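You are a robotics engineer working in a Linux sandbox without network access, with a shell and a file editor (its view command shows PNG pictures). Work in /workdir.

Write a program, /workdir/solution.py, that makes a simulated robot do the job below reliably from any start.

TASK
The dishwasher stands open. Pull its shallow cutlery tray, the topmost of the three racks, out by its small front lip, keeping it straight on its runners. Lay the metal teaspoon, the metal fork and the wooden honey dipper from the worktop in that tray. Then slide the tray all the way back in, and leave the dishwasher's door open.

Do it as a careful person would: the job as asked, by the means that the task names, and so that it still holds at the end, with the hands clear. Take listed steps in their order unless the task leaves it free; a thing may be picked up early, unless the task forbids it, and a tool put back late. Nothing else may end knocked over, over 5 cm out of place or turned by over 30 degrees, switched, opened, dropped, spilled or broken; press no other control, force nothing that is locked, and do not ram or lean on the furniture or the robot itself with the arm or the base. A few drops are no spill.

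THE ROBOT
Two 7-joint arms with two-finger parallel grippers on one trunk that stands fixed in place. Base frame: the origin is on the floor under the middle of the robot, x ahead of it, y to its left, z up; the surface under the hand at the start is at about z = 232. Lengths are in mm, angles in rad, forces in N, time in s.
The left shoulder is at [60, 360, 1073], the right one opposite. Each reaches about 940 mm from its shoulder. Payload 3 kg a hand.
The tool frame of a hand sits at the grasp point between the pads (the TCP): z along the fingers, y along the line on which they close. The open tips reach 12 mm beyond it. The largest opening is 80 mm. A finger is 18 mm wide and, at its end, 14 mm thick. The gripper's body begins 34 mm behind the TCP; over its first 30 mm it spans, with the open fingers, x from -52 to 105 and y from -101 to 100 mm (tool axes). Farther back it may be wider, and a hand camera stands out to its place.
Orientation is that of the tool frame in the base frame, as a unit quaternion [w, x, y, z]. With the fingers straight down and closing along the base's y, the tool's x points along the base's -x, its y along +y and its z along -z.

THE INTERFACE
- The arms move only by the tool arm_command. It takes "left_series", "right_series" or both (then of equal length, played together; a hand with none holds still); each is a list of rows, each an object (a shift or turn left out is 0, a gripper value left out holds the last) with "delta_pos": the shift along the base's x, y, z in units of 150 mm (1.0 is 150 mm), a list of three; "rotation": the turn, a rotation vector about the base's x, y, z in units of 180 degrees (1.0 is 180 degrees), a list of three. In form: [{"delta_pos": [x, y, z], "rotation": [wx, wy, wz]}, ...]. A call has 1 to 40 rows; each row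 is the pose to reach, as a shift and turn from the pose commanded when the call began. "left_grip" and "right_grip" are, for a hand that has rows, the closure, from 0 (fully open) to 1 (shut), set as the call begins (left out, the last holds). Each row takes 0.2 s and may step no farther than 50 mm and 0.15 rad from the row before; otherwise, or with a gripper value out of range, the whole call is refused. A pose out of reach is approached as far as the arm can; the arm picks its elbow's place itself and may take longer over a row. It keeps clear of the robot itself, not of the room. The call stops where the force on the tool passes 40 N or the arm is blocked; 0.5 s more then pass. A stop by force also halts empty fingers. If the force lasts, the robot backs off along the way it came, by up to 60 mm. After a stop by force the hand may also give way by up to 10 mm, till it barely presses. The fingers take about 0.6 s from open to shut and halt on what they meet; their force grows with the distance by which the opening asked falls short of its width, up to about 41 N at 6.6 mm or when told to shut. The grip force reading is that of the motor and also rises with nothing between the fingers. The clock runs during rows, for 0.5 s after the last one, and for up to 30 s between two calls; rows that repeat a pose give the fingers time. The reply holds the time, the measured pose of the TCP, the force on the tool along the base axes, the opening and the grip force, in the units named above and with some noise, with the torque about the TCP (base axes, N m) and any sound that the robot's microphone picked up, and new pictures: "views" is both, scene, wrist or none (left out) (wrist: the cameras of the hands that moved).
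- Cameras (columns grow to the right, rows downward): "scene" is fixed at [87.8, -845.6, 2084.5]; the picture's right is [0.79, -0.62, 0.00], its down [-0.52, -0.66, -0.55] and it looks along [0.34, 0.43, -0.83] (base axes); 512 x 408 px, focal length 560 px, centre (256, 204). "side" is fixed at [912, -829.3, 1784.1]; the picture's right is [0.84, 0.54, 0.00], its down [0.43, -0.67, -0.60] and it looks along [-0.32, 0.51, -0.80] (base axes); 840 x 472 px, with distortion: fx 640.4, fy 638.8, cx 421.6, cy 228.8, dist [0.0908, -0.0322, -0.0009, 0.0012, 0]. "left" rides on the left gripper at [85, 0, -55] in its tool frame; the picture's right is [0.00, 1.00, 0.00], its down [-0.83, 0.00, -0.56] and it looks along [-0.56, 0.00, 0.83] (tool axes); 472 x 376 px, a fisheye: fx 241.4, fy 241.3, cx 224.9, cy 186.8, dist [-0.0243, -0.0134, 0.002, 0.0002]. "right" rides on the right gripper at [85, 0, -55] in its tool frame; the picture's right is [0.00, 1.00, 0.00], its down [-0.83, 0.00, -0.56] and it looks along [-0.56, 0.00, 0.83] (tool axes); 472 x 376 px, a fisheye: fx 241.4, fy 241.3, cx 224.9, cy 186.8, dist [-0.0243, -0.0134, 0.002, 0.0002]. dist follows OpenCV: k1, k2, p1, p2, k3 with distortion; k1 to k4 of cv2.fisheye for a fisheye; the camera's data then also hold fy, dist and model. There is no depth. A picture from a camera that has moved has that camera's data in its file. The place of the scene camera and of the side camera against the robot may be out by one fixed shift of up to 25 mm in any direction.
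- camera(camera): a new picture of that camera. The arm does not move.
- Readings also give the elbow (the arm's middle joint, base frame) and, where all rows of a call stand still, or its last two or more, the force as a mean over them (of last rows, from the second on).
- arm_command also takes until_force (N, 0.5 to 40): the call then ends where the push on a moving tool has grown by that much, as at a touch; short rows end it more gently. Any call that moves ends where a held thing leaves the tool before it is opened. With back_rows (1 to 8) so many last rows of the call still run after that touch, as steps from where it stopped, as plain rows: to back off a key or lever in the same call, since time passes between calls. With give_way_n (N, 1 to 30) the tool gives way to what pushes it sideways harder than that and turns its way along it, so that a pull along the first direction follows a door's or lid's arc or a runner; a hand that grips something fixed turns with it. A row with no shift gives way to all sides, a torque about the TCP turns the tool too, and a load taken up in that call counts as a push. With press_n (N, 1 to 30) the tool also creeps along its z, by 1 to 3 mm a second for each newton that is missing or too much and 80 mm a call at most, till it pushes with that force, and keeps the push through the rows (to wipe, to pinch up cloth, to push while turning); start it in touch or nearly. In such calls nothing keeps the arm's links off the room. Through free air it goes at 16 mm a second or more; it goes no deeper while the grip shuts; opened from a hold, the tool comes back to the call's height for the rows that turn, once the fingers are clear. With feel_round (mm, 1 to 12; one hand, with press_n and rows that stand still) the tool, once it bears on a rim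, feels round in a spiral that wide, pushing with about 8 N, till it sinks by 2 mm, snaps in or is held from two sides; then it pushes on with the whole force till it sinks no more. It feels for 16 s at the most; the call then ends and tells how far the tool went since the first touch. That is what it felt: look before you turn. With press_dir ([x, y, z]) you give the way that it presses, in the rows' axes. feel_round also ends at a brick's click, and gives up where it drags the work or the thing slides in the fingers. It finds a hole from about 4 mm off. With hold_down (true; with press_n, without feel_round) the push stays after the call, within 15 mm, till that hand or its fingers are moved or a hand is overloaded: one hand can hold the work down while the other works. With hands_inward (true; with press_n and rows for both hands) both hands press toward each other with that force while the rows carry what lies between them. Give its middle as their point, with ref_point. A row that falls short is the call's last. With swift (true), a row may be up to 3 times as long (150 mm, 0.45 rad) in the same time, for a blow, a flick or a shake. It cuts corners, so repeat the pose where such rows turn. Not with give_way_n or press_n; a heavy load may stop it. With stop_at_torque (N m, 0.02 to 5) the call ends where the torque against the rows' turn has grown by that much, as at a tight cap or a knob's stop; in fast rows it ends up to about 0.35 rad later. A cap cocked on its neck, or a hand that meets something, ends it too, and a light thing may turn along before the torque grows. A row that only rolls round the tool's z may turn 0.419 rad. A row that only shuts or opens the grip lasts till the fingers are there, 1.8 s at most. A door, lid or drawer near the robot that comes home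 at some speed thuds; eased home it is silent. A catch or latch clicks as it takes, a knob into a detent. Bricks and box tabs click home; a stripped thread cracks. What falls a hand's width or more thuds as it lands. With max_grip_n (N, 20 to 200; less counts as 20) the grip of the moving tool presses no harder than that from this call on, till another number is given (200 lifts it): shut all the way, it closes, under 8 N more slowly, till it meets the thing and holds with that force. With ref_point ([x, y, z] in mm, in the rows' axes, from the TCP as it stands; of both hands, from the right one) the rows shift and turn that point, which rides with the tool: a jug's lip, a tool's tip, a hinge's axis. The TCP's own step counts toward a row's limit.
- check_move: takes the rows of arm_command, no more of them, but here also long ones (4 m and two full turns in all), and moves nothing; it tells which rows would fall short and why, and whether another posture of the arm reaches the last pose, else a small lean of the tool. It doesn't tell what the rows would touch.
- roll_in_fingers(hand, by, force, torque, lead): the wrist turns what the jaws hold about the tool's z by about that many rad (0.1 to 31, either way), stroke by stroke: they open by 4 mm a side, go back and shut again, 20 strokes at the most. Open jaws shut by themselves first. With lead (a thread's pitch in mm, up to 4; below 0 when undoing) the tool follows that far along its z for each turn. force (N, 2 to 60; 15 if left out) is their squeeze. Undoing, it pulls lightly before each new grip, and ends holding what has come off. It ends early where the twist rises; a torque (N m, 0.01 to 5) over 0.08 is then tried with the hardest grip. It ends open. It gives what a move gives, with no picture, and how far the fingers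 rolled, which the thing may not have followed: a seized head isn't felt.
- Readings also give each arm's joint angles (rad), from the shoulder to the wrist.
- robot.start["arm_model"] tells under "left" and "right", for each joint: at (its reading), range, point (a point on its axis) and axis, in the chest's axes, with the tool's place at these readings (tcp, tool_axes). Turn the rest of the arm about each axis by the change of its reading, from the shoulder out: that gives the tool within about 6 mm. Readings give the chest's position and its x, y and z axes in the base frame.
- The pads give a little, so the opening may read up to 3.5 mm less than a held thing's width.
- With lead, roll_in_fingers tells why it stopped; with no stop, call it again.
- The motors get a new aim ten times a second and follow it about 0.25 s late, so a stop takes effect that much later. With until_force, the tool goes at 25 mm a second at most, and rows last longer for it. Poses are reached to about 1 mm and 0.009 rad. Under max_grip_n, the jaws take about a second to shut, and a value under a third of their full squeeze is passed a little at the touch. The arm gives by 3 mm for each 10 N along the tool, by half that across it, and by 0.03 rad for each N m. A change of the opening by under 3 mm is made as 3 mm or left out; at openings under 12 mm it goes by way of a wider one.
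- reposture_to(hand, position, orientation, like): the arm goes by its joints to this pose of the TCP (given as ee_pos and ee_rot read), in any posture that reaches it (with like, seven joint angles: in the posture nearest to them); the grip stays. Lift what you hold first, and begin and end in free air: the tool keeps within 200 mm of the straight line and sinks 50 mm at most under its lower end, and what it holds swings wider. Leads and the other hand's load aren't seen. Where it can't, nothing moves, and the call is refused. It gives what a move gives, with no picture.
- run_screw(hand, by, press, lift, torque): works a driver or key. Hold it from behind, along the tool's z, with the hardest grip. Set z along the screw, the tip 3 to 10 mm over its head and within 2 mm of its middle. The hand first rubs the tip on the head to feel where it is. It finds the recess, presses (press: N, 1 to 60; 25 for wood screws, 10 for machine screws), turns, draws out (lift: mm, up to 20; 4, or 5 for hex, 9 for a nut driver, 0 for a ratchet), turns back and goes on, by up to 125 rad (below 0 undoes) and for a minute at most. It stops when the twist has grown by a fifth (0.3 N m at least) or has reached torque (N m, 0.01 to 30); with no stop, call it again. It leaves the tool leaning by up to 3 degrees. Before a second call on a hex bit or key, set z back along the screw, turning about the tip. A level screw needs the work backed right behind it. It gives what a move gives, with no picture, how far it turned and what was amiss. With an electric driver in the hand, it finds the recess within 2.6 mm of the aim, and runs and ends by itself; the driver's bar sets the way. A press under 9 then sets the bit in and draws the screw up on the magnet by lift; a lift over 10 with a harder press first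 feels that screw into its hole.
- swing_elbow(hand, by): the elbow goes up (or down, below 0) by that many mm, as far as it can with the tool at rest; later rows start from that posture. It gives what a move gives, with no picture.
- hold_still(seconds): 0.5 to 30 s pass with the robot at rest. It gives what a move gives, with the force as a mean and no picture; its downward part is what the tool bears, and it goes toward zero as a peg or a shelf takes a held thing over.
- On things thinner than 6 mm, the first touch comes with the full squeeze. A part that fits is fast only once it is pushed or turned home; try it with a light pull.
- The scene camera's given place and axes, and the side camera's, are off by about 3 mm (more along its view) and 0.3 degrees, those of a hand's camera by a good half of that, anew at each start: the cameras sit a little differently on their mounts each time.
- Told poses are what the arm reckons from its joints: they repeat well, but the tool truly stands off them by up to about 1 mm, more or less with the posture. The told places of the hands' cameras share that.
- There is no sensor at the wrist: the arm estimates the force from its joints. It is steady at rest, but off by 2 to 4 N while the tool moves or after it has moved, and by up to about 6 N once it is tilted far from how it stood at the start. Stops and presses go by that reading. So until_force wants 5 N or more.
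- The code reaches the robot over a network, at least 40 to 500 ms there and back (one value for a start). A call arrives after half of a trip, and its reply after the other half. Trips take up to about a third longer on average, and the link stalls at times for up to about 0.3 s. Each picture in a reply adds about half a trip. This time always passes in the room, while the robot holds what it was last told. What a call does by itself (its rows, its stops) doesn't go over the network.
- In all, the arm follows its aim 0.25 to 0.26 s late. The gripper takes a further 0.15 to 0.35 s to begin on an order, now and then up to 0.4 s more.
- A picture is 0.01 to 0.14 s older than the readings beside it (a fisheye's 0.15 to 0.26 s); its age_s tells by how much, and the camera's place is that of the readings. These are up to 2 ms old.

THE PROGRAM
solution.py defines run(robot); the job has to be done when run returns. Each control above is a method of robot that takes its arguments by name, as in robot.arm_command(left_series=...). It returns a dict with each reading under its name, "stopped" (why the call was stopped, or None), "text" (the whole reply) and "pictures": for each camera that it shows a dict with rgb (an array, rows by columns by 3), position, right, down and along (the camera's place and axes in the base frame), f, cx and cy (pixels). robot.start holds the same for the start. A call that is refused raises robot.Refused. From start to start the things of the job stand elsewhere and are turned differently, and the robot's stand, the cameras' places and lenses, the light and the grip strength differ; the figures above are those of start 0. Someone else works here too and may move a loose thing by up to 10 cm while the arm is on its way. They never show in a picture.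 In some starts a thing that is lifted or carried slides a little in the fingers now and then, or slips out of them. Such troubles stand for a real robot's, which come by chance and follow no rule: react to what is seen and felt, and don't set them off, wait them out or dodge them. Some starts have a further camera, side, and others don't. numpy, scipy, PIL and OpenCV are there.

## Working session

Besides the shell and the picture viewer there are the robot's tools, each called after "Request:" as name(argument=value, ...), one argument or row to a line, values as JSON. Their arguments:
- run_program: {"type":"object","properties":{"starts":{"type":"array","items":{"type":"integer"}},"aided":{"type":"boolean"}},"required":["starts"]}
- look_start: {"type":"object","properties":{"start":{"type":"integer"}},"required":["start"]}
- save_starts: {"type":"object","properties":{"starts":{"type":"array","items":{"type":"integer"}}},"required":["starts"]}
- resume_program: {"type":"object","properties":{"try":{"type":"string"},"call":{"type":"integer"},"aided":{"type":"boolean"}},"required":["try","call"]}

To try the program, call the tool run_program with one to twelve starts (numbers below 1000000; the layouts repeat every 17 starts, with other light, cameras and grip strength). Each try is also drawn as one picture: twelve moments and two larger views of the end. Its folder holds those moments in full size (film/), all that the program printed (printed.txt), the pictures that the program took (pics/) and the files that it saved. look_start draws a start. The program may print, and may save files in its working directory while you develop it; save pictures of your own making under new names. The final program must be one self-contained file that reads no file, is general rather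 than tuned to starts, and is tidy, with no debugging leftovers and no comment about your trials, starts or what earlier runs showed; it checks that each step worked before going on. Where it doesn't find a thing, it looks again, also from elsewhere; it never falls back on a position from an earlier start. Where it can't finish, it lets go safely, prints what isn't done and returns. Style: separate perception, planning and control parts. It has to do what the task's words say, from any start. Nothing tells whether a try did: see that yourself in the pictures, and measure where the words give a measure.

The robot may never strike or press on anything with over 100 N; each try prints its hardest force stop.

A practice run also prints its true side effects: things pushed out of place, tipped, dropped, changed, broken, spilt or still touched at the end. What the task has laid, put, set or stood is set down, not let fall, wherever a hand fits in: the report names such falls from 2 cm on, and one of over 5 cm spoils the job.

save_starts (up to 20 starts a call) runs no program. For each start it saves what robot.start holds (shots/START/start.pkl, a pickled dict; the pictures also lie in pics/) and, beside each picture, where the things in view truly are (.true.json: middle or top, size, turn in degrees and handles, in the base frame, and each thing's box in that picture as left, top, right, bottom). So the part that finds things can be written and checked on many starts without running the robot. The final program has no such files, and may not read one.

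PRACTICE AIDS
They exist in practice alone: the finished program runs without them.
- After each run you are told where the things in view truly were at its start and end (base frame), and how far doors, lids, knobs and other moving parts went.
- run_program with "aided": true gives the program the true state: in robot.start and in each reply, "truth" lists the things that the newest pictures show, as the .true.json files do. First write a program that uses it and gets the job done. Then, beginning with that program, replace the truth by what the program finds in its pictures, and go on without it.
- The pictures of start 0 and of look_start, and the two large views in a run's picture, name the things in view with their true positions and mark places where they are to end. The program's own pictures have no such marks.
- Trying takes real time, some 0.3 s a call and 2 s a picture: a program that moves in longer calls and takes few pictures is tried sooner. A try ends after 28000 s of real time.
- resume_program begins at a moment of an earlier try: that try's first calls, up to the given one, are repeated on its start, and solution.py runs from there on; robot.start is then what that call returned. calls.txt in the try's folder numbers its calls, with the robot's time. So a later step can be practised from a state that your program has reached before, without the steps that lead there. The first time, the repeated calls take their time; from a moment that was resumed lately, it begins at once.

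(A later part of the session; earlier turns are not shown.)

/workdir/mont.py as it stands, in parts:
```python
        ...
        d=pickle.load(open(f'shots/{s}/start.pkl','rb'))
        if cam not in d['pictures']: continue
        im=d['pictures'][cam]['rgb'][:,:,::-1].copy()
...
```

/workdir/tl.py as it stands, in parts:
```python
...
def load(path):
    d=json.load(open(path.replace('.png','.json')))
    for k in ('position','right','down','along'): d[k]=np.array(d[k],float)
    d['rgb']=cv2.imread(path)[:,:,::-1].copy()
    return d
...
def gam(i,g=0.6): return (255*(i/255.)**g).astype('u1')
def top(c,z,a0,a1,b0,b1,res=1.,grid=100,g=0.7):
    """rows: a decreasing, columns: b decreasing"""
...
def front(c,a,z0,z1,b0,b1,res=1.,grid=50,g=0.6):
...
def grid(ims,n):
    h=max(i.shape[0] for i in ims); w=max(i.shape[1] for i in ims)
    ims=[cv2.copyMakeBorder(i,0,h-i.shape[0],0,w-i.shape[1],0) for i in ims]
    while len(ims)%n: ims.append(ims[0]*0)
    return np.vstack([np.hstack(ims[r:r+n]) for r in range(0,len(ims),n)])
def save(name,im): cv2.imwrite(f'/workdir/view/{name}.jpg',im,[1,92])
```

```bash
cd /workdir; cat > ex_lib.py <<'E'
import numpy as np
from scipy.spatial.transform import Rotation as Rot
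np.set_printoptions(precision=2,suppress=True,linewidth=170)
A=np.array([1,1,0.])/2**.5; B=np.array([-1,1,0.])/2**.5; Z=np.array([0,0,1.])
def K(a,b,z): return a*A+b*B+z*Z
def toK(p): p=np.asarray(p,float); return np.array([p@A,p@B,p@Z]).T
def frame(z,y):
    z=np.array(z,float); z/=np.linalg.norm(z); y=np.array(y,float); y=y-z*(y@z); y/=np.linalg.norm(y)
    return np.column_stack([np.cross(y,z),y,z])
def quat(R):
    x,y,z,w=Rot.from_matrix(R).as_quat(); return [w,x,y,z]
class Bot:
    def __init__(s,robot): s.r=robot; s.last=robot.start
    def pose(s,h):
        w,x,y,z=s.last[h+'_ee_rot']; return np.array(s.last[h+'_ee_pos']),Rot.from_quat([x,y,z,w]).as_matrix()
    def show(s,h,tag=''):
        l=s.last; p,R=s.pose(h)
        print(tag,h,'t',l['t'],'p',toK(p),'z',toK(R[:,2]),'F',toK(l[h+'_ft_force']),'T',toK(l[h+'_ft_torque']),'w',l[h+'_width'],'gf',l[h+'_finger_force'],'q',np.array(l[h+'_joint angles']),'stop',l['stopped'])
        for ln in l['text'].split('\n'):
            if not ln.startswith(('left_','right_','t:','chest','pictures')): print('    |',ln[:300])
    def move(s,h,p,R=None,step=40,turn=0.12,grip=None,tag='',hold=0,**kw):
        p0,R0=s.pose(h); R=R0 if R is None else R
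        d=np.array(p)-p0; w=Rot.from_matrix(R@R0.T).as_rotvec()
        n=int(max(1,np.ceil(np.linalg.norm(d)/step),np.ceil(np.linalg.norm(w)/turn))); n=min(n,40-hold)
        rows=[dict(delta_pos=list(d*i/n/150),rotation=list(w*i/n/np.pi)) for i in range(1,n+1)]
        rows+=[rows[-1]]*hold
        kw[h+'_series']=rows
        if grip is not None: kw[h+'_grip']=grip
        s.last=s.r.arm_command(**kw); s.show(h,tag); return s.last
    def grip(s,h,g,**kw):
        kw[h+'_series']=[{}]; kw[h+'_grip']=g
        s.last=s.r.arm_command(**kw); s.show(h,'grip'); return s.last
    def post(s,h,p,R,like=None):
        kw=dict(hand=h,position=list(p),orientation=quat(R))
        if like is not None: kw['like']=list(like)
        s.last=s.r.reposture_to(**kw); s.show(h,'post'); return s.last
    def pic(s,c):
        r=s.r.camera(camera=c); return r['pictures'][c]
E
cat > ex1.py <<'E'
def run(robot):
    b=Bot(robot); h='right'
    t=[t for t in robot.start['truth'] if 'rack' in t['name']][0]; print(t)
    ha,hb,hz=toK(t['handles'][0]); print(ha,hb,hz)
    R=frame(A,Z)
    b.move(h,K(0,hb+60,1050))
    b.move(h,K(20,hb,900),frame(A-Z,A+Z)); b.pic(h)
    b.move(h,K(60,hb,hz),R); b.pic(h); b.pic('scene'); b.pic('side')
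    b.move(h,K(170,hb,hz),R); b.pic(h)
    b.move(h,K(170,hb,hz+40),R); b.pic(h)
    b.move(h,K(170,hb,hz-60),R); b.pic(h)
    b.move(h,K(215,hb,hz),R,until_force=8); b.pic(h); b.pic('side')
E
cat ex_lib.py ex1.py > solution.py
```

```text
(no output)
```

Request:
run_program(
  starts=[2],
  aided=true,
)

```text
start 2: the program ran to its end; ended at 15 s after 16 calls; force stops 0; side effects: none; picture: runs/003_start2/film.png
truly, at the start (base frame, mm): dishwasher cutlery rack middle [934.0, -195.0, 734.0], slid to 0.0 (shut 0.0, open 420.0); teaspoon middle [735.0, 55.0, 901.0], turned 27.0 degrees; table fork middle [605.0, 125.0, 901.0], turned 138.0 degrees; honey dipper middle [770.0, 261.0, 909.0], turned -50.0 degrees; panel clip middle [878.0, 96.0, 903.0], turned 5.0 degrees; dishwasher filter middle [955.0, 295.0, 956.0], turned -33.0 degrees; stubby orange screwdriver middle [946.0, -10.0, 908.0], turned -37.0 degrees; driver bit middle [931.0, -42.0, 900.0], turned -17.0 degrees
truly, at the end (base frame, mm): dishwasher cutlery rack middle [934.0, -195.0, 734.0], slid to 0.0 (shut 0.0, open 420.0); teaspoon middle [735.0, 55.0, 901.0], turned 27.0 degrees; table fork middle [605.0, 125.0, 901.0], turned 138.0 degrees; honey dipper middle [770.0, 261.0, 909.0], turned -50.0 degrees; panel clip middle [878.0, 96.0, 903.0], turned 5.0 degrees; dishwasher upper rack middle [930.0, -194.0, 565.0], slid to 0.0 (shut 0.0, open 420.0); dishwasher filter middle [955.0, 295.0, 956.0], turned -33.0 degrees; upper spray arm middle [932.0, -196.0, 526.0], turned to 0.0 degrees (shut 0.0, open 360.0); stubby orange screwdriver middle [946.0, -10.0, 908.0], turned -37.0 degrees; drill battery middle [1016.0, -174.0, 922.0], turned 68.0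 degrees; driver bit middle [931.0, -42.0, 900.0], turned -17.0 degrees
truly, parts that move: dishwasher cutlery rack slides from 0 (shut) to 420 (open) mm: 0 at the start, 0 to 0 on the way, 0 at the end; dishwasher upper rack slides from 0 (shut) to 420 (open) mm: 0 at the start, 0 to 0 on the way, 0 at the end; upper spray arm turns from 0 (shut) to 360 (open) degrees: 0 at the start, 0 to 0 on the way, 0 at the end
{'name': 'dishwasher cutlery rack', 'centre': [934.0, -195.0, 734.0], 'handles': [[762.0, -367.0, 755.0]], 'moves': 'slides', 'axis': [-0.71, -0.71, 0.0], 'now': 0.0, 'shut_open': [0.0, 420.0]}
279.3071785686862 -798.323555959612 755.0
 right t 2.2 p [  -0.14 -738.64 1050.6 ] z [ 0.  0. -1.] F [ 0.49 -0.21  1.7 ] T [0.18 0.21 0.09] w 80.0 gf 0.1 q [-0.08 -0.15 -0.25  2.29 -0.04  1.   -0.3 ] stop None
    | right joints allow a turn about the tool's z of: [2.443, -3.316]
 right t 4.8 p [  19.94 -798.04  899.3 ] z [ 0.71  0.   -0.71] F [ 0.28 -0.57  1.7 ] T [0.23 0.01 0.18] w 80.0 gf 0.1 q [-0.23  0.29 -0.29  2.25  1.29  0.87 -0.73] stop None
    | right joints allow a turn about the tool's z of: [2.793, -2.793]
 right t 6.9 p [  59.89 -798.25  756.3 ] z [ 1. -0. -0.] F [ 3.04  1.63 -0.8 ] T [ 0.2  -0.35  0.08] w 80.0 gf 0.0 q [-0.57  0.95 -0.09  1.94  1.76  1.59 -1.3 ] stop None
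    | right joints allow a turn about the tool's z of: [3.316, -2.269]
 right t 8.5 p [ 170.84 -798.18  753.7 ] z [ 1.  0. -0.] F [0.71 1.13 1.  ] T [ 0.01 -0.32  0.18] w 80.0 gf 0.0 q [-0.44  0.99  0.01  1.83  1.9   1.46 -1.27] stop None
    | right joints allow a turn about the tool's z of: [3.316, -2.443]
 right t 9.6 p [ 169.49 -798.39  794.5 ] z [ 1.  0. -0.] F [1.41 0.99 1.3 ] T [ 0.13 -0.13 -0.06] w 80.0 gf 0.0 q [-0.44  0.88  0.01  1.92  1.9   1.44 -1.24] stop None
    | right joints allow a turn about the tool's z of: [3.316, -2.443]
 right t 10.9 p [ 169.92 -798.39  695.5 ] z [ 1.   -0.    0.01] F [1.63 1.48 0.2 ] T [ 0.16 -0.35  0.02] w 80.0 gf 0.0 q [-0.45  1.16  0.02  1.7   1.9   1.47 -1.31] stop None
    | right joints allow a turn about the tool's z of: [3.316, -2.793]
 right t 14.7 p [ 215.1  -798.04  755.1 ] z [ 1.  0. -0.] F [ 1.84  1.56 -0.2 ] T [ 0.05 -0.19  0.07] w 80.0 gf 0.2 q [-0.39  1.01  0.04  1.77  1.96  1.4  -1.26] stop None
    | right joints allow a turn about the tool's z of: [3.316, -2.443]
```

```bash
cd /workdir; ls runs/003_start2/ runs/003_start2/pics | head -70 | tr '\n' ' '; python3 - <<'E'
from tl import *
fs=sorted(glob.glob('runs/003_start2/pics/*_right.png'))[1:]
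save('a',grid([cv2.resize(gam(cv2.imread(f),.6),None,fx=1.2,fy=1.2) for f in fs],3))
ims=[front(load(f),279,600,880,-1120,-480,res=.8) for f in fs]
save('b',grid(ims,2))
E
```

```text
runs/003_start2/: calls.txt film film.png pics printed.txt solution.py  runs/003_start2/pics: 000_left.json 000_left.png 000_right.json 000_right.png 000_scene.json 000_scene.png 000_side.json 000_side.png 003_right.json 003_right.png 006_right.json 006_right.png 007_scene.json 007_scene.png 008_side.json 008_side.png 010_right.json 010_right.png 012_right.json 012_right.png 014_right.json 014_right.png 017_right.json 017_right.png 018_side.json 018_side.png 
```

View /workdir/view/a.jpg

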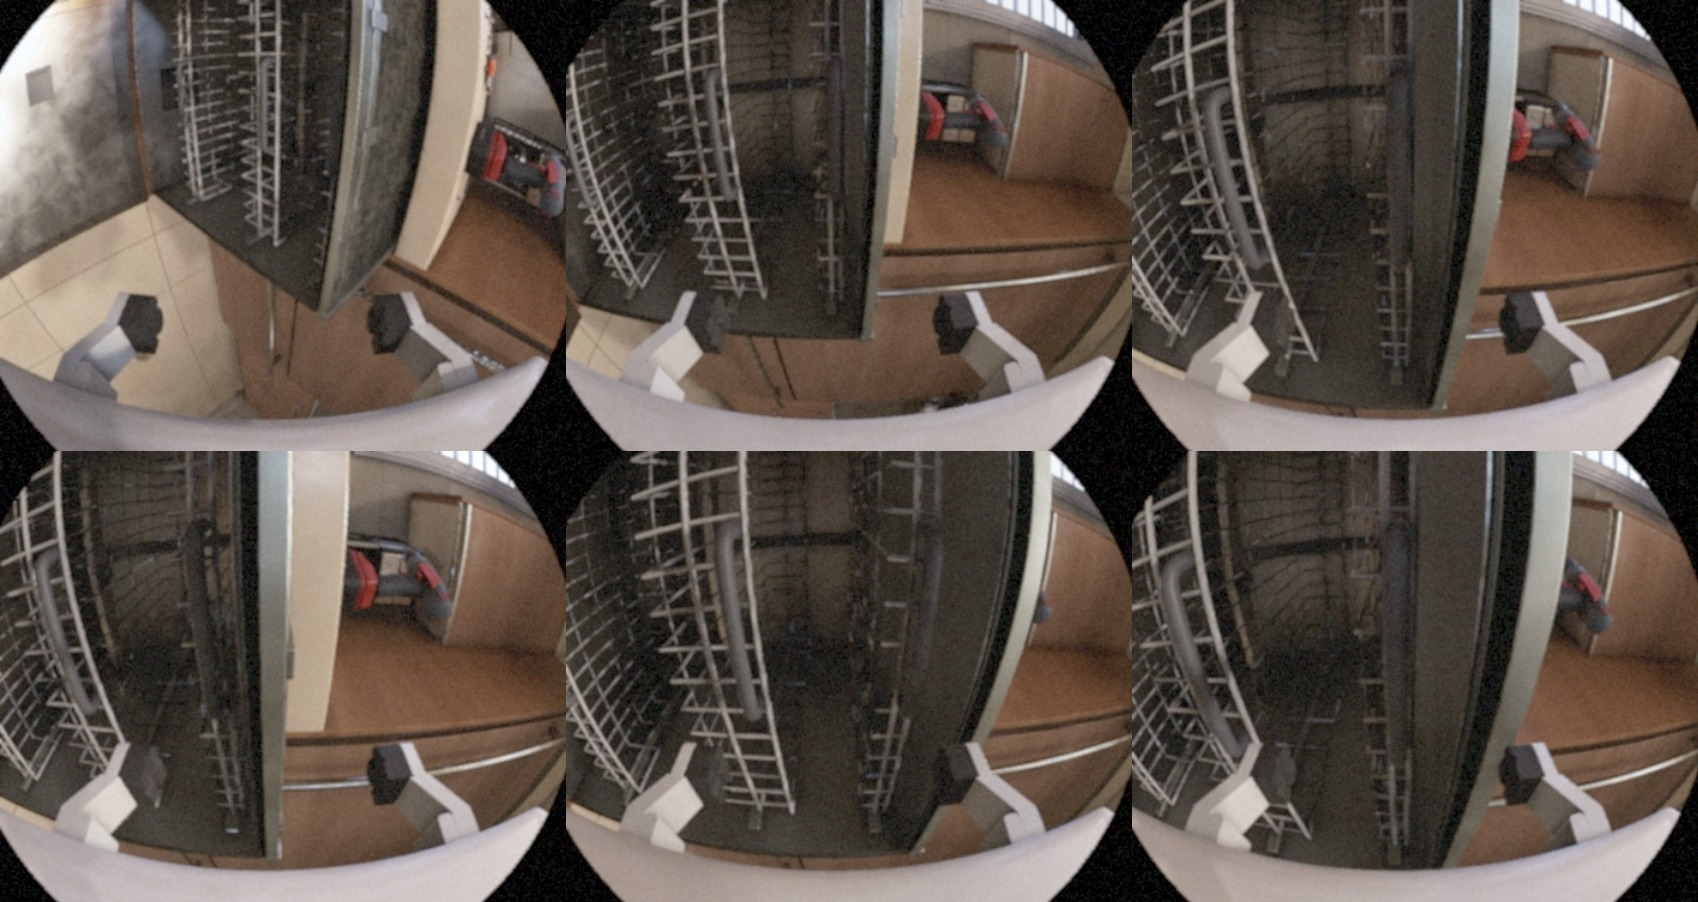

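View /workdir/view/b.jpg

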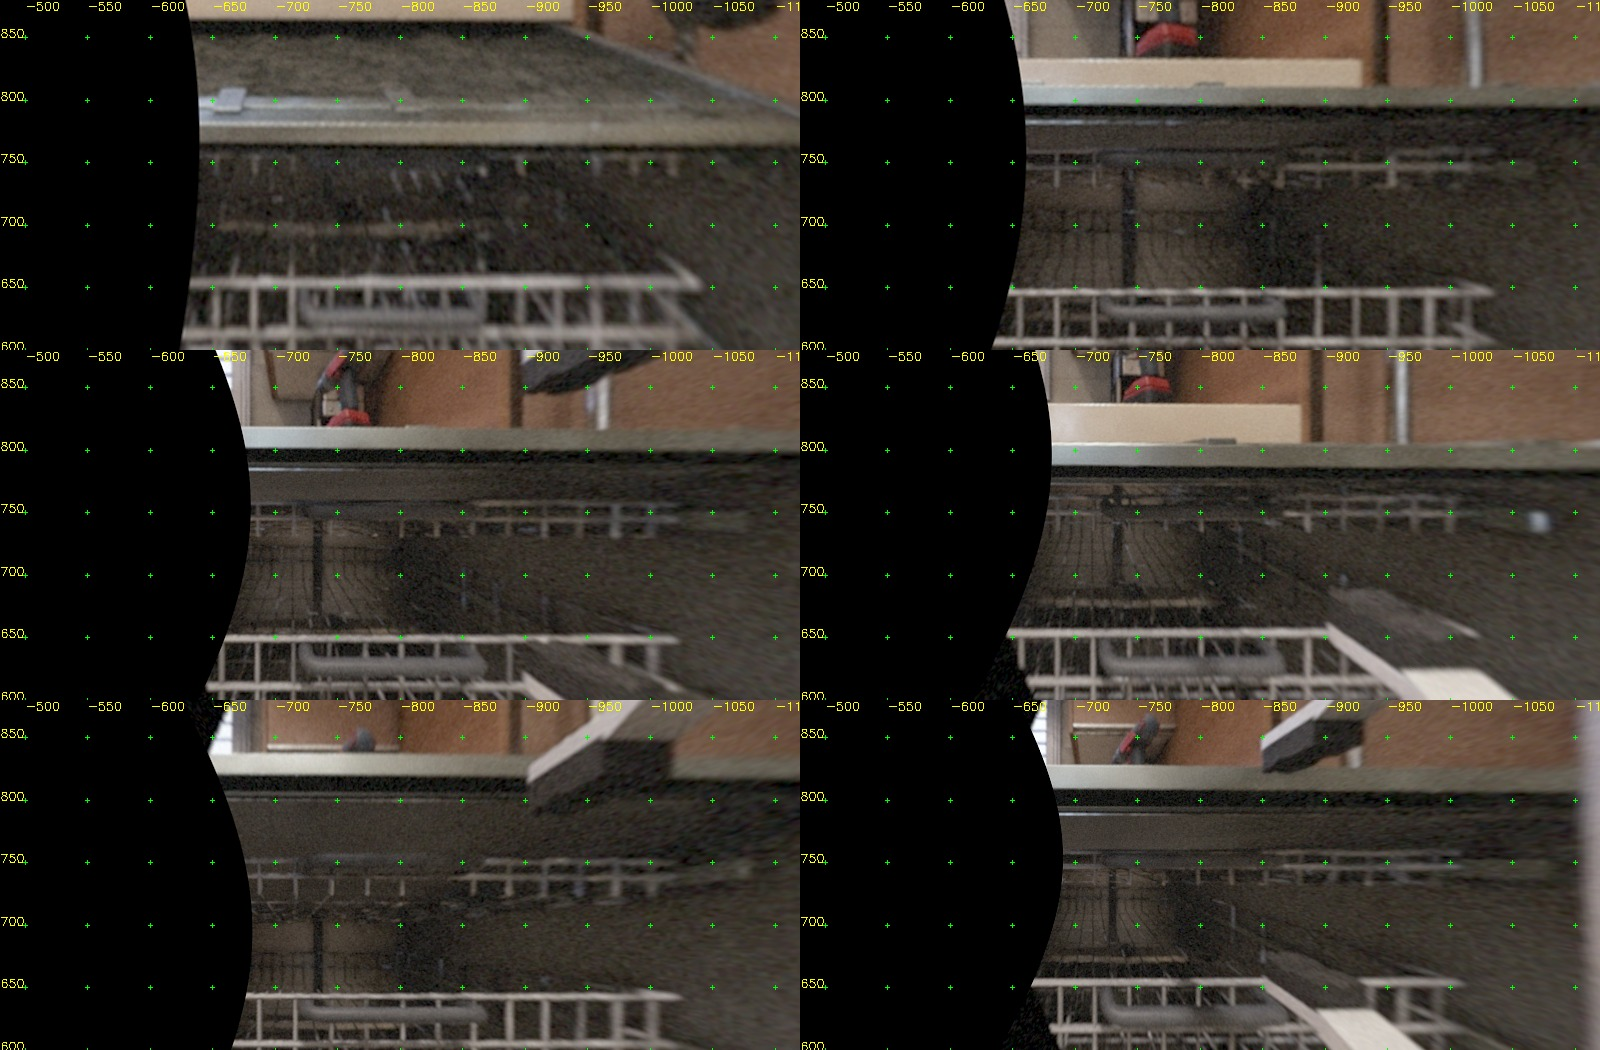

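```bash
cd /workdir; cat > ex2.py <<'E'
def run(robot):
    b=Bot(robot); h='right'
    ha,hb,hz=279.3,-798.3,755
    ph=np.radians(18); z=A*np.cos(ph)+Z*np.sin(ph)
    R=frame(z,Z); H=K(ha,hb,hz)
    b.move(h,K(0,hb+60,1050))
    b.move(h,K(20,hb,900),frame(A-Z,A+Z))
    b.move(h,H-z*150,R,grip=1-22/80)
    b.move(h,H-z*60-R[:,1]*3,R,hold=2); b.pic(h)
    for d in (40,25,15,8,2):
        r=b.move(h,H-z*d-R[:,1]*3,R,until_force=8,hold=2,tag=f'in {d}')
        if r['stopped']: break
    b.pic(h); b.pic('side')
    p,_=b.pose(h)
    b.move(h,p+R[:,1]*3,R,grip=1,hold=5,tag='shut'); b.pic(h)
    p,_=b.pose(h)
    for d in (10,30,100,200,300,400):
        r=b.move(h,p-A*d,R,step=15,hold=2,tag=f'pull {d}')
        print([t for t in r['truth'] if 'cutlery' in t['name']])
        if r['stopped']: break
    b.pic(h); b.pic('side'); b.pic('scene')
    r=b.move(h,p-A*435,R,until_force=12,tag='end')
    b.grip(h,0.4)
    p,_=b.pose(h)
    b.move(h,p-z*50,R); b.pic(h)
    b.move(h,p-A*50+Z*130,frame(A-Z*.5,Z)); b.pic(h)
    D=frame(-Z,A)
    b.move(h,K(0,hb,950),D,grip=0); b.pic(h)
    b.move(h,K(50,hb+130,860),D); b.pic(h); b.pic('side'); b.pic('scene')
E
cat ex_lib.py ex2.py > solution.py
```

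```text
(no output)
```

Request:
run_program(
  starts=[2],
  aided=true,
)

```text
start 2: the program ran to its end; ended at 44 s after 35 calls; force stops 0; side effects: none; picture: runs/004_start2/film.png
truly, at the start (base frame, mm): dishwasher cutlery rack middle [934.0, -195.0, 734.0], slid to 0.0 (shut 0.0, open 420.0); teaspoon middle [735.0, 55.0, 901.0], turned 27.0 degrees; table fork middle [605.0, 125.0, 901.0], turned 138.0 degrees; honey dipper middle [770.0, 261.0, 909.0], turned -50.0 degrees; panel clip middle [878.0, 96.0, 903.0], turned 5.0 degrees; dishwasher filter middle [955.0, 295.0, 956.0], turned -33.0 degrees; stubby orange screwdriver middle [946.0, -10.0, 908.0], turned -37.0 degrees; driver bit middle [931.0, -42.0, 900.0], turned -17.0 degrees
truly, at the end (base frame, mm): dishwasher cutlery rack middle [637.0, -492.0, 734.0], slid to 420.0 (shut 0.0, open 420.0); teaspoon middle [735.0, 55.0, 901.0], turned 27.0 degrees; dishwasher cutlery basket top [638.0, -491.0, 735.0], turned -45.0 degrees; table fork middle [605.0, 125.0, 901.0], turned 138.0 degrees; honey dipper middle [770.0, 261.0, 909.0], turned -50.0 degrees; panel clip middle [878.0, 96.0, 903.0], turned 5.0 degrees; dishwasher filter middle [955.0, 295.0, 956.0], turned -33.0 degrees; stubby orange screwdriver middle [946.0, -10.0, 908.0], turned -37.0 degrees; driver bit middle [931.0, -42.0, 900.0], turned -17.0 degrees
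truly, parts that move: dishwasher cutlery rack slides from 0 (shut) to 420 (open) mm: 0 at the start, 0 to 420 on the way, 420 at the end; dishwasher upper rack slides from 0 (shut) to 420 (open) mm: 0 at the start, 0 to 0 on the way, 0 at the end; upper spray arm turns from 0 (shut) to 360 (open) degrees: 0 at the start, 0 to 0 on the way, 0 at the end; drill direction switch slides from -5 (shut) to 5 (open) mm: 5 at the start, 5 to 5 on the way, 5 at the end
'shut_open': [0.0, 420.0]}, {'name': 'dishwasher cutlery basket', 'top': [723.0, -406.0, 735.0], 'size': [496.0, 422.0], 'yaw': -45.0}]
pull 400 right t 31.9 p [-122.4 -797.4  754.5] z [ 0.95 -0.    0.31] F [2.05 7.71 1.3 ] T [ 0.48 -0.37  0.23] w 11.8 gf 29.6 q [-0.86  1.18 -0.2   1.73  1.54  2.09 -1.33] stop None
    | right joints allow a turn about the tool's z of: [3.316, -2.269]
[{'name': 'dishwasher cutlery rack', 'centre': [651.0, -477.0, 734.0], 'handles': [[479.0, -650.0, 755.0]], 'moves': 'slides', 'axis': [-0.71, -0.71, 0.0], 'now': 399.6, 'shut_open': [0.0, 420.0]}, {'name': 'dishwasher cutlery basket', 'top': [652.0, -476.0, 735.0], 'size': [496.0, 422.0], 'yaw': -45.0}]
end right t 34.3 p [-142.62 -797.26  754.5 ] z [ 0.95 -0.    0.31] F [4.17 7.71 3.3 ] T [ 0.35 -0.13 -0.16] w 11.8 gf 30.5 q [-0.89  1.19 -0.22  1.71  1.51  2.11 -1.32] stop stopped in row 1 (right hand): the force on the tool changed by as much as was asked; the commanded pose now lies on the row's line, as far along as the tool got
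    | right joints allow a turn about the tool's z of: [3.316, -2.269]
    | stopped in row 1 (right hand): the force on the tool changed by as much as was asked; the commanded pose now lies on the row's line, as far along as the tool got
grip right t 35.9 p [-142.69 -797.19  754.5 ] z [ 0.95 -0.    0.31] F [2.05 1.63 1.5 ] T [ 0.43 -0.22 -0.08] w 47.8 gf 0.0 q [-0.89  1.19 -0.22  1.71  1.51  2.11 -1.32] stop None
    | right joints allow a turn about the tool's z of: [3.316, -2.269]
 right t 36.9 p [-190.57 -799.67  738.8 ] z [ 0.95 -0.01  0.31] F [0.42 0.14 1.6 ] T [ 0.18 -0.04  0.16] w 47.8 gf 0.0 q [-0.97  1.27 -0.24  1.6   1.47  2.16 -1.31] stop None
    | right joints allow a turn about the tool's z of: [3.316, -2.269]
 right t 39.0 p [-193.68 -797.69  885.3 ] z [ 0.89 -0.01 -0.45] F [ 0.57  1.56 -0.3 ] T [ 0.18 -0.31 -0.09] w 47.8 gf 0.1 q [-0.52  0.49 -0.59  2.16  1.26  1.51 -1.09] stop None
    | right joints allow a turn about the tool's z of: [3.142, -2.443]
 right t 41.8 p [   0.35 -798.11  950.2 ] z [-0.  0. -1.] F [0.28 1.27 1.3 ] T [ 0.11 -0.04  0.07] w 79.8 gf 0.1 q [ 0.23  0.19 -0.62  2.21  0.15  0.79  0.3 ] stop None
    | right joints allow a turn about the tool's z of: [2.269, -4.014]
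 right t 43.5 p [  49.99 -668.15  859.6 ] z [ 0.01  0.   -1.  ] F [0.49 0.35 0.1 ] T [ 0.19 -0.16 -0.01] w 79.8 gf 0.1 q [ 0.36  0.15 -0.5   2.55  0.18  0.46  0.48] stop None
    | right joints allow a turn about the tool's z of: [2.269, -4.189]
```

```bash
cd /workdir; grep -v 'joints allow' runs/004_start2/printed.txt | grep -v "^\[{" | cut -c1-200 | head -20; cat runs/004_start2/calls.txt | cut -c1-60 | tail -22; python3 - <<'E'
from tl import *
fs=sorted(glob.glob('runs/004_start2/pics/*_right.png'))[1:]
save('a',grid([cv2.resize(gam(cv2.imread(f),.6),None,fx=1.1,fy=1.1) for f in fs],3))
fs=sorted(glob.glob('runs/004_start2/pics/*_side.png'))[1:]+sorted(glob.glob('runs/004_start2/pics/*_scene.png'))[-1:]
save('b',grid([gam(cv2.imread(f),.7) for f in fs],2))
E
```

```text
 right t 2.9 p [   1.06 -737.16 1050.7 ] z [ 0.  0. -1.] F [ 1.84 -1.41  0.8 ] T [ 0.26 -0.06 -0.03] w 80.0 gf 0.1 q [-0.08 -0.15 -0.25  2.3  -0.04  0.99 -0.3 ] stop None
 right t 5.7 p [  19.09 -798.61  900.1 ] z [ 0.71 -0.   -0.7 ] F [2.19 0.35 1.4 ] T [ 0.21  0.06 -0.05] w 80.0 gf 0.1 q [-0.23  0.29 -0.29  2.25  1.29  0.87 -0.73] stop None
 right t 9.0 p [ 136.83 -799.38  708.3 ] z [ 0.95 -0.    0.3 ] F [2.69 0.57 0.2 ] T [ 0.33 -0.28  0.36] w 21.5 gf 0.0 q [-0.58  1.29  0.05  1.61  1.84  1.77 -1.34] stop None
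 right t 10.6 p [ 223.3  -798.18  732.7 ] z [ 0.95 -0.    0.31] F [1.63 1.77 2.4 ] T [ 0.22 -0.01 -0.15] w 21.5 gf 0.1 q [-0.48  1.27  0.13  1.56  1.95  1.67 -1.32] stop None
in 40 right t 12.6 p [ 241.9  -798.25  740.2 ] z [0.95 0.01 0.31] F [2.69 3.39 0.4 ] T [ 0.29 -0.37 -0.19] w 21.5 gf 0.0 q [-0.46  1.27  0.14  1.54  1.96  1.64 -1.31] stop None
in 25 right t 14.2 p [ 256.47 -797.4   744.4 ] z [ 0.95 -0.    0.3 ] F [-0.21  1.77  1.4 ] T [ 0.21 -0.19  0.14] w 21.5 gf 0.1 q [-0.45  1.26  0.16  1.54  1.98  1.61 -1.3 ] stop None
in 15 right t 15.6 p [ 266.01 -799.03  747.6 ] z [0.95 0.   0.31] F [ 2.05  2.19 -0.2 ] T [ 0.18 -0.37 -0.01] w 21.5 gf 0.0 q [-0.44  1.27  0.17  1.51  1.99  1.6  -1.3 ] stop None
in 8 right t 16.8 p [ 272.66 -798.18  749.9 ] z [0.95 0.   0.31] F [1.06 0.35 1.3 ] T [ 0.28 -0.18  0.2 ] w 21.5 gf 0.1 q [-0.43  1.27  0.17  1.51  1.99  1.58 -1.3 ] stop None
in 2 right t 18.1 p [ 278.25 -797.97  750.8 ] z [ 0.95 -0.    0.3 ] F [ 1.2   2.76 -0.3 ] T [ 0.33 -0.36 -0.18] w 21.5 gf 0.1 q [-0.43  1.26  0.18  1.5   2.    1.57 -1.29] stop None
shut right t 20.1 p [ 277.33 -797.76  754.7 ] z [ 0.95 -0.    0.31] F [1.06 1.2  2.3 ] T [ 0.3  -0.52 -0.04] w 11.8 gf 29.7 q [-0.43  1.26  0.18  1.51  2.    1.58 -1.29] stop None
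pull 10 right t 21.4 p [ 269.62 -797.55  754.6 ] z [ 0.95 -0.    0.31] F [ 6.58 -0.35  0.  ] T [ 0.35 -0.36  0.08] w 11.8 gf 30.2 q [-0.44  1.25  0.18  1.53  1.99  1.59 -1.3 ] stop None
pull 30 right t 22.8 p [ 245.65 -797.62  754.8 ] z [ 0.95 -0.    0.31] F [2.9  0.92 0.  ] T [ 0.67 -0.59  0.07] w 11.8 gf 29.9 q [-0.47  1.23  0.16  1.58  1.97  1.62 -1.31] stop None
pull 100 right t 24.8 p [ 177.34 -797.62  754.7 ] z [0.95 0.   0.3 ] F [2.83 5.37 0.4 ] T [ 0.55 -0.58 -0.04] w 11.8 gf 29.5 q [-0.53  1.17  0.08  1.69  1.9   1.72 -1.32] stop None
pull 200 right t 27.2 p [  77.57 -797.26  754.4 ] z [0.95 0.01 0.31] F [4.17 6.43 1.  ] T [ 0.31 -0.16  0.07] w 11.8 gf 29.1 q [-0.64  1.14 -0.01  1.78  1.77  1.85 -1.34] stop None
pull 300 right t 29.6 p [ -22.91 -797.33  754.6 ] z [0.95 0.01 0.31] F [3.68 7.35 2.  ] T [ 0.5  -0.18  0.31] w 11.8 gf 30.1 q [-0.74  1.15 -0.12  1.79  1.66  1.99 -1.34] stop None
pull 400 right t 31.9 p [-122.4 -797.4  754.5] z [ 0.95 -0.    0.31] F [2.05 7.71 1.3 ] T [ 0.48 -0.37  0.23] w 11.8 gf 29.6 q [-0.86  1.18 -0.2   1.73  1.54  2.09 -1.33] stop None
end right t 34.3 p [-142.62 -797.26  754.5 ] z [ 0.95 -0.    0.31] F [4.17 7.71 3.3 ] T [ 0.35 -0.13 -0.16] w 11.8 gf 30.5 q [-0.89  1.19 -0.22  1.71  1.51  2.11 -1.32] stop stopped in row 1 (right ha
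    | stopped in row 1 (right hand): the force on the tool changed by as much as was asked; the commanded pose now lies on the row's line, as far along as the tool got
grip right t 35.9 p [-142.69 -797.19  754.5 ] z [ 0.95 -0.    0.31] F [2.05 1.63 1.5 ] T [ 0.43 -0.22 -0.08] w 47.8 gf 0.0 q [-0.89  1.19 -0.22  1.71  1.51  2.11 -1.32] stop None
 right t 36.9 p [-190.57 -799.67  738.8 ] z [ 0.95 -0.01  0.31] F [0.42 0.14 1.6 ] T [ 0.18 -0.04  0.16] w 47.8 gf 0.0 q [-0.97  1.27 -0.24  1.6   1.47  2.16 -1.31] stop None
14 20.2 s camera
15 21.4 s arm_command
16 22.8 s arm_command
17 24.8 s arm_command
18 27.2 s arm_command
19 29.6 s arm_command
20 31.9 s arm_command
21 32.0 s camera
22 32.2 s camera
23 32.3 s camera
24 34.3 s arm_command
25 35.9 s arm_command
26 36.9 s arm_command
27 37.0 s camera
28 39.0 s arm_command
29 39.1 s camera
30 41.8 s arm_command
31 41.8 s camera
32 43.5 s arm_command
33 43.6 s camera
34 43.7 s camera
35 43.9 s camera
```

View /workdir/view/a.jpg

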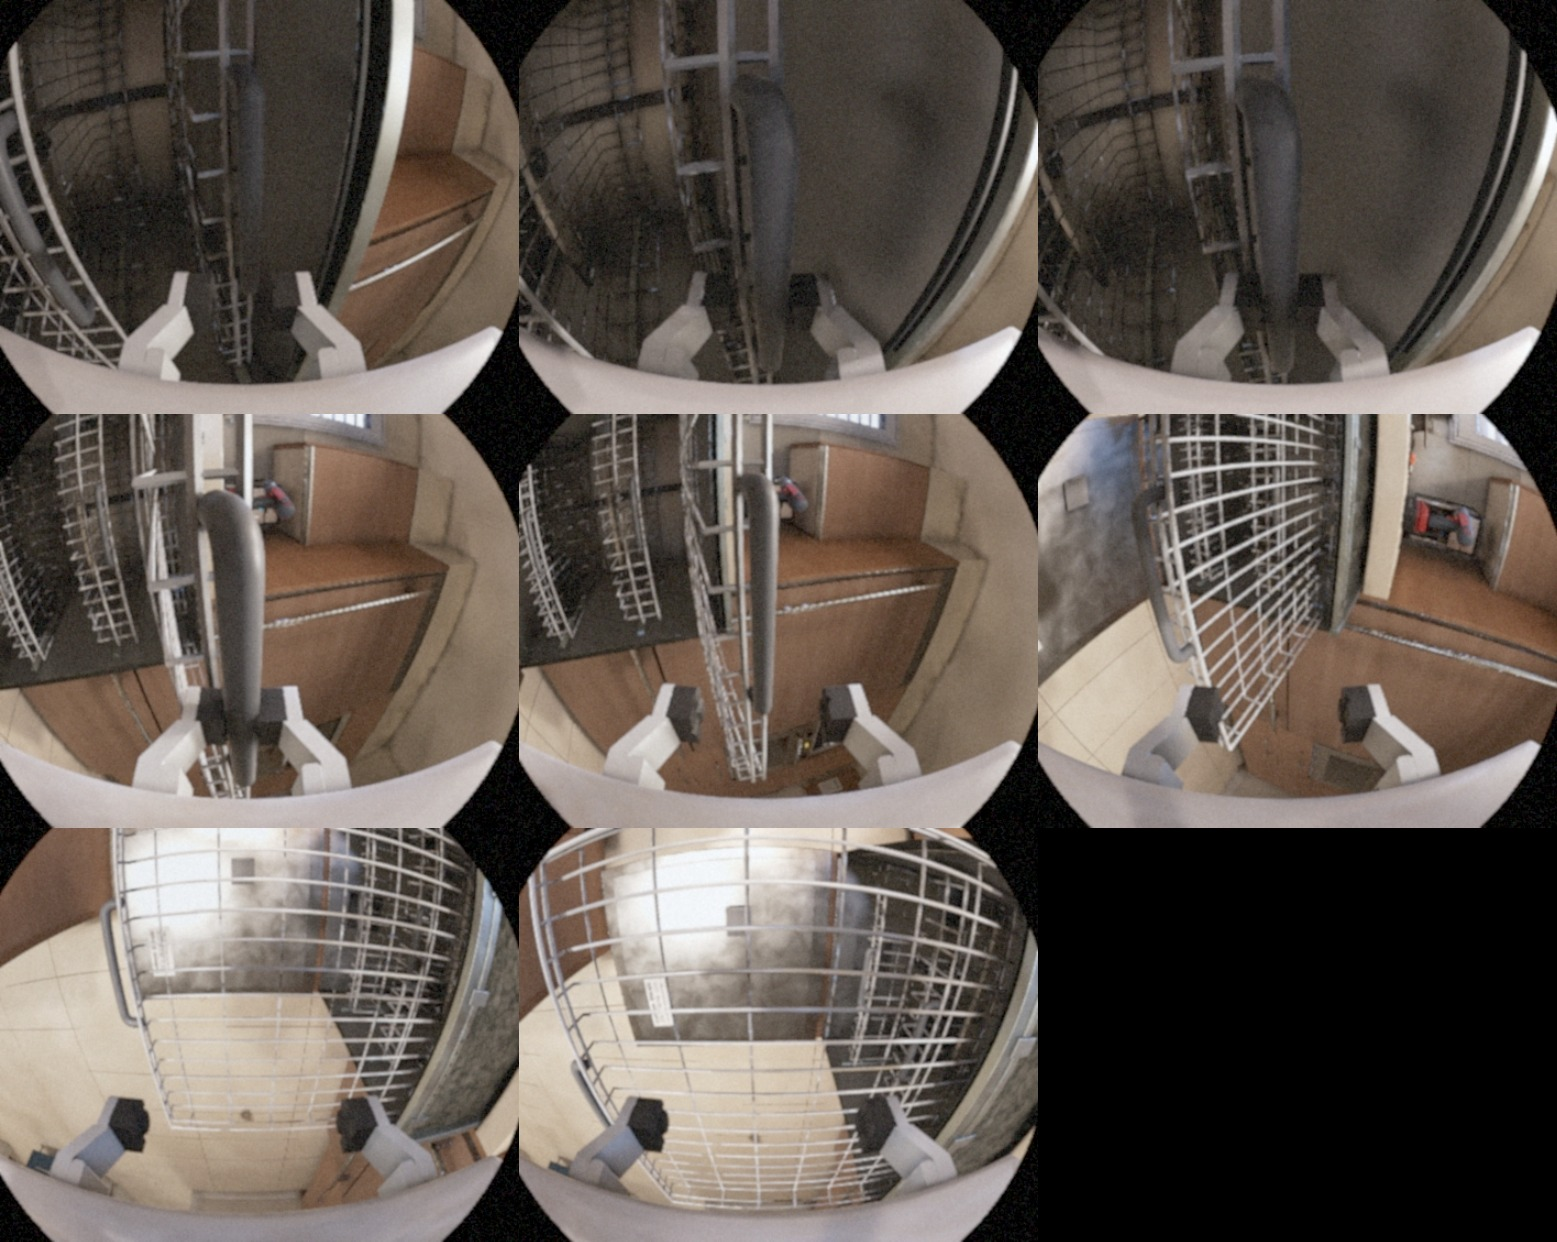

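View /workdir/view/b.jpg

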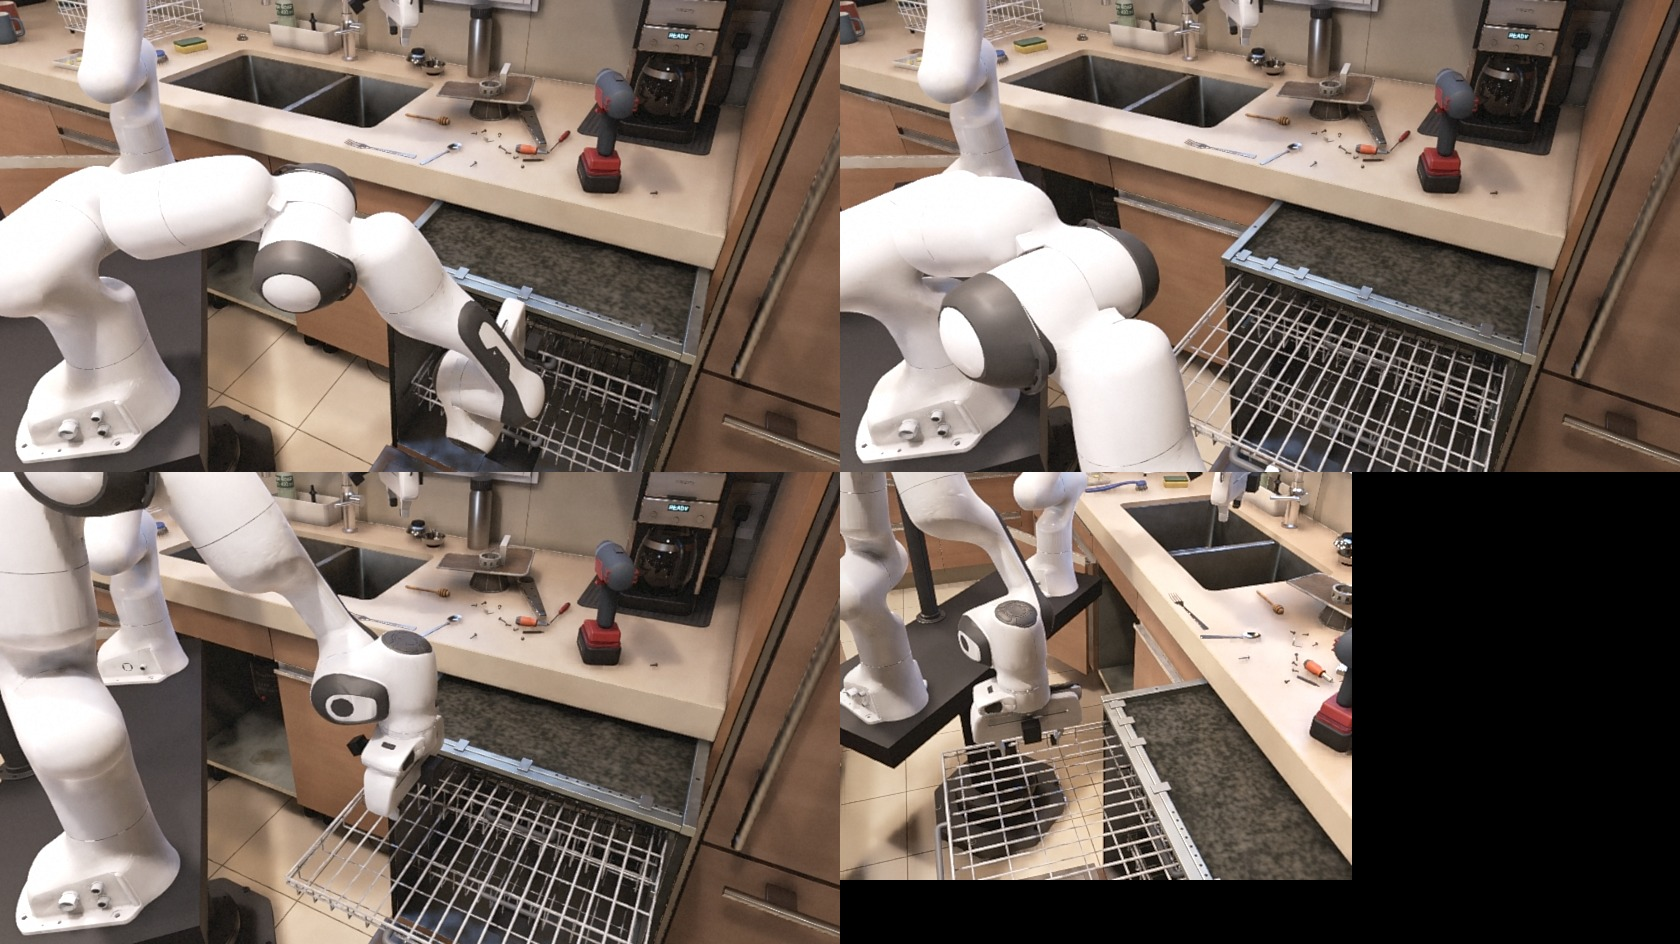

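```bash
cd /workdir; python3 - <<'E'
from tl import *
fs=sorted(glob.glob('runs/004_start2/pics/*_right.png'))[-2:]+sorted(glob.glob('runs/004_start2/pics/*_side.png'))[-1:]+sorted(glob.glob('runs/004_start2/pics/*_scene.png'))[-1:]
save('a',grid([top(load(f),733,-180,320,-1100,-500,res=.75,grid=50) for f in fs],2))
E
```

```text
(no output)
```

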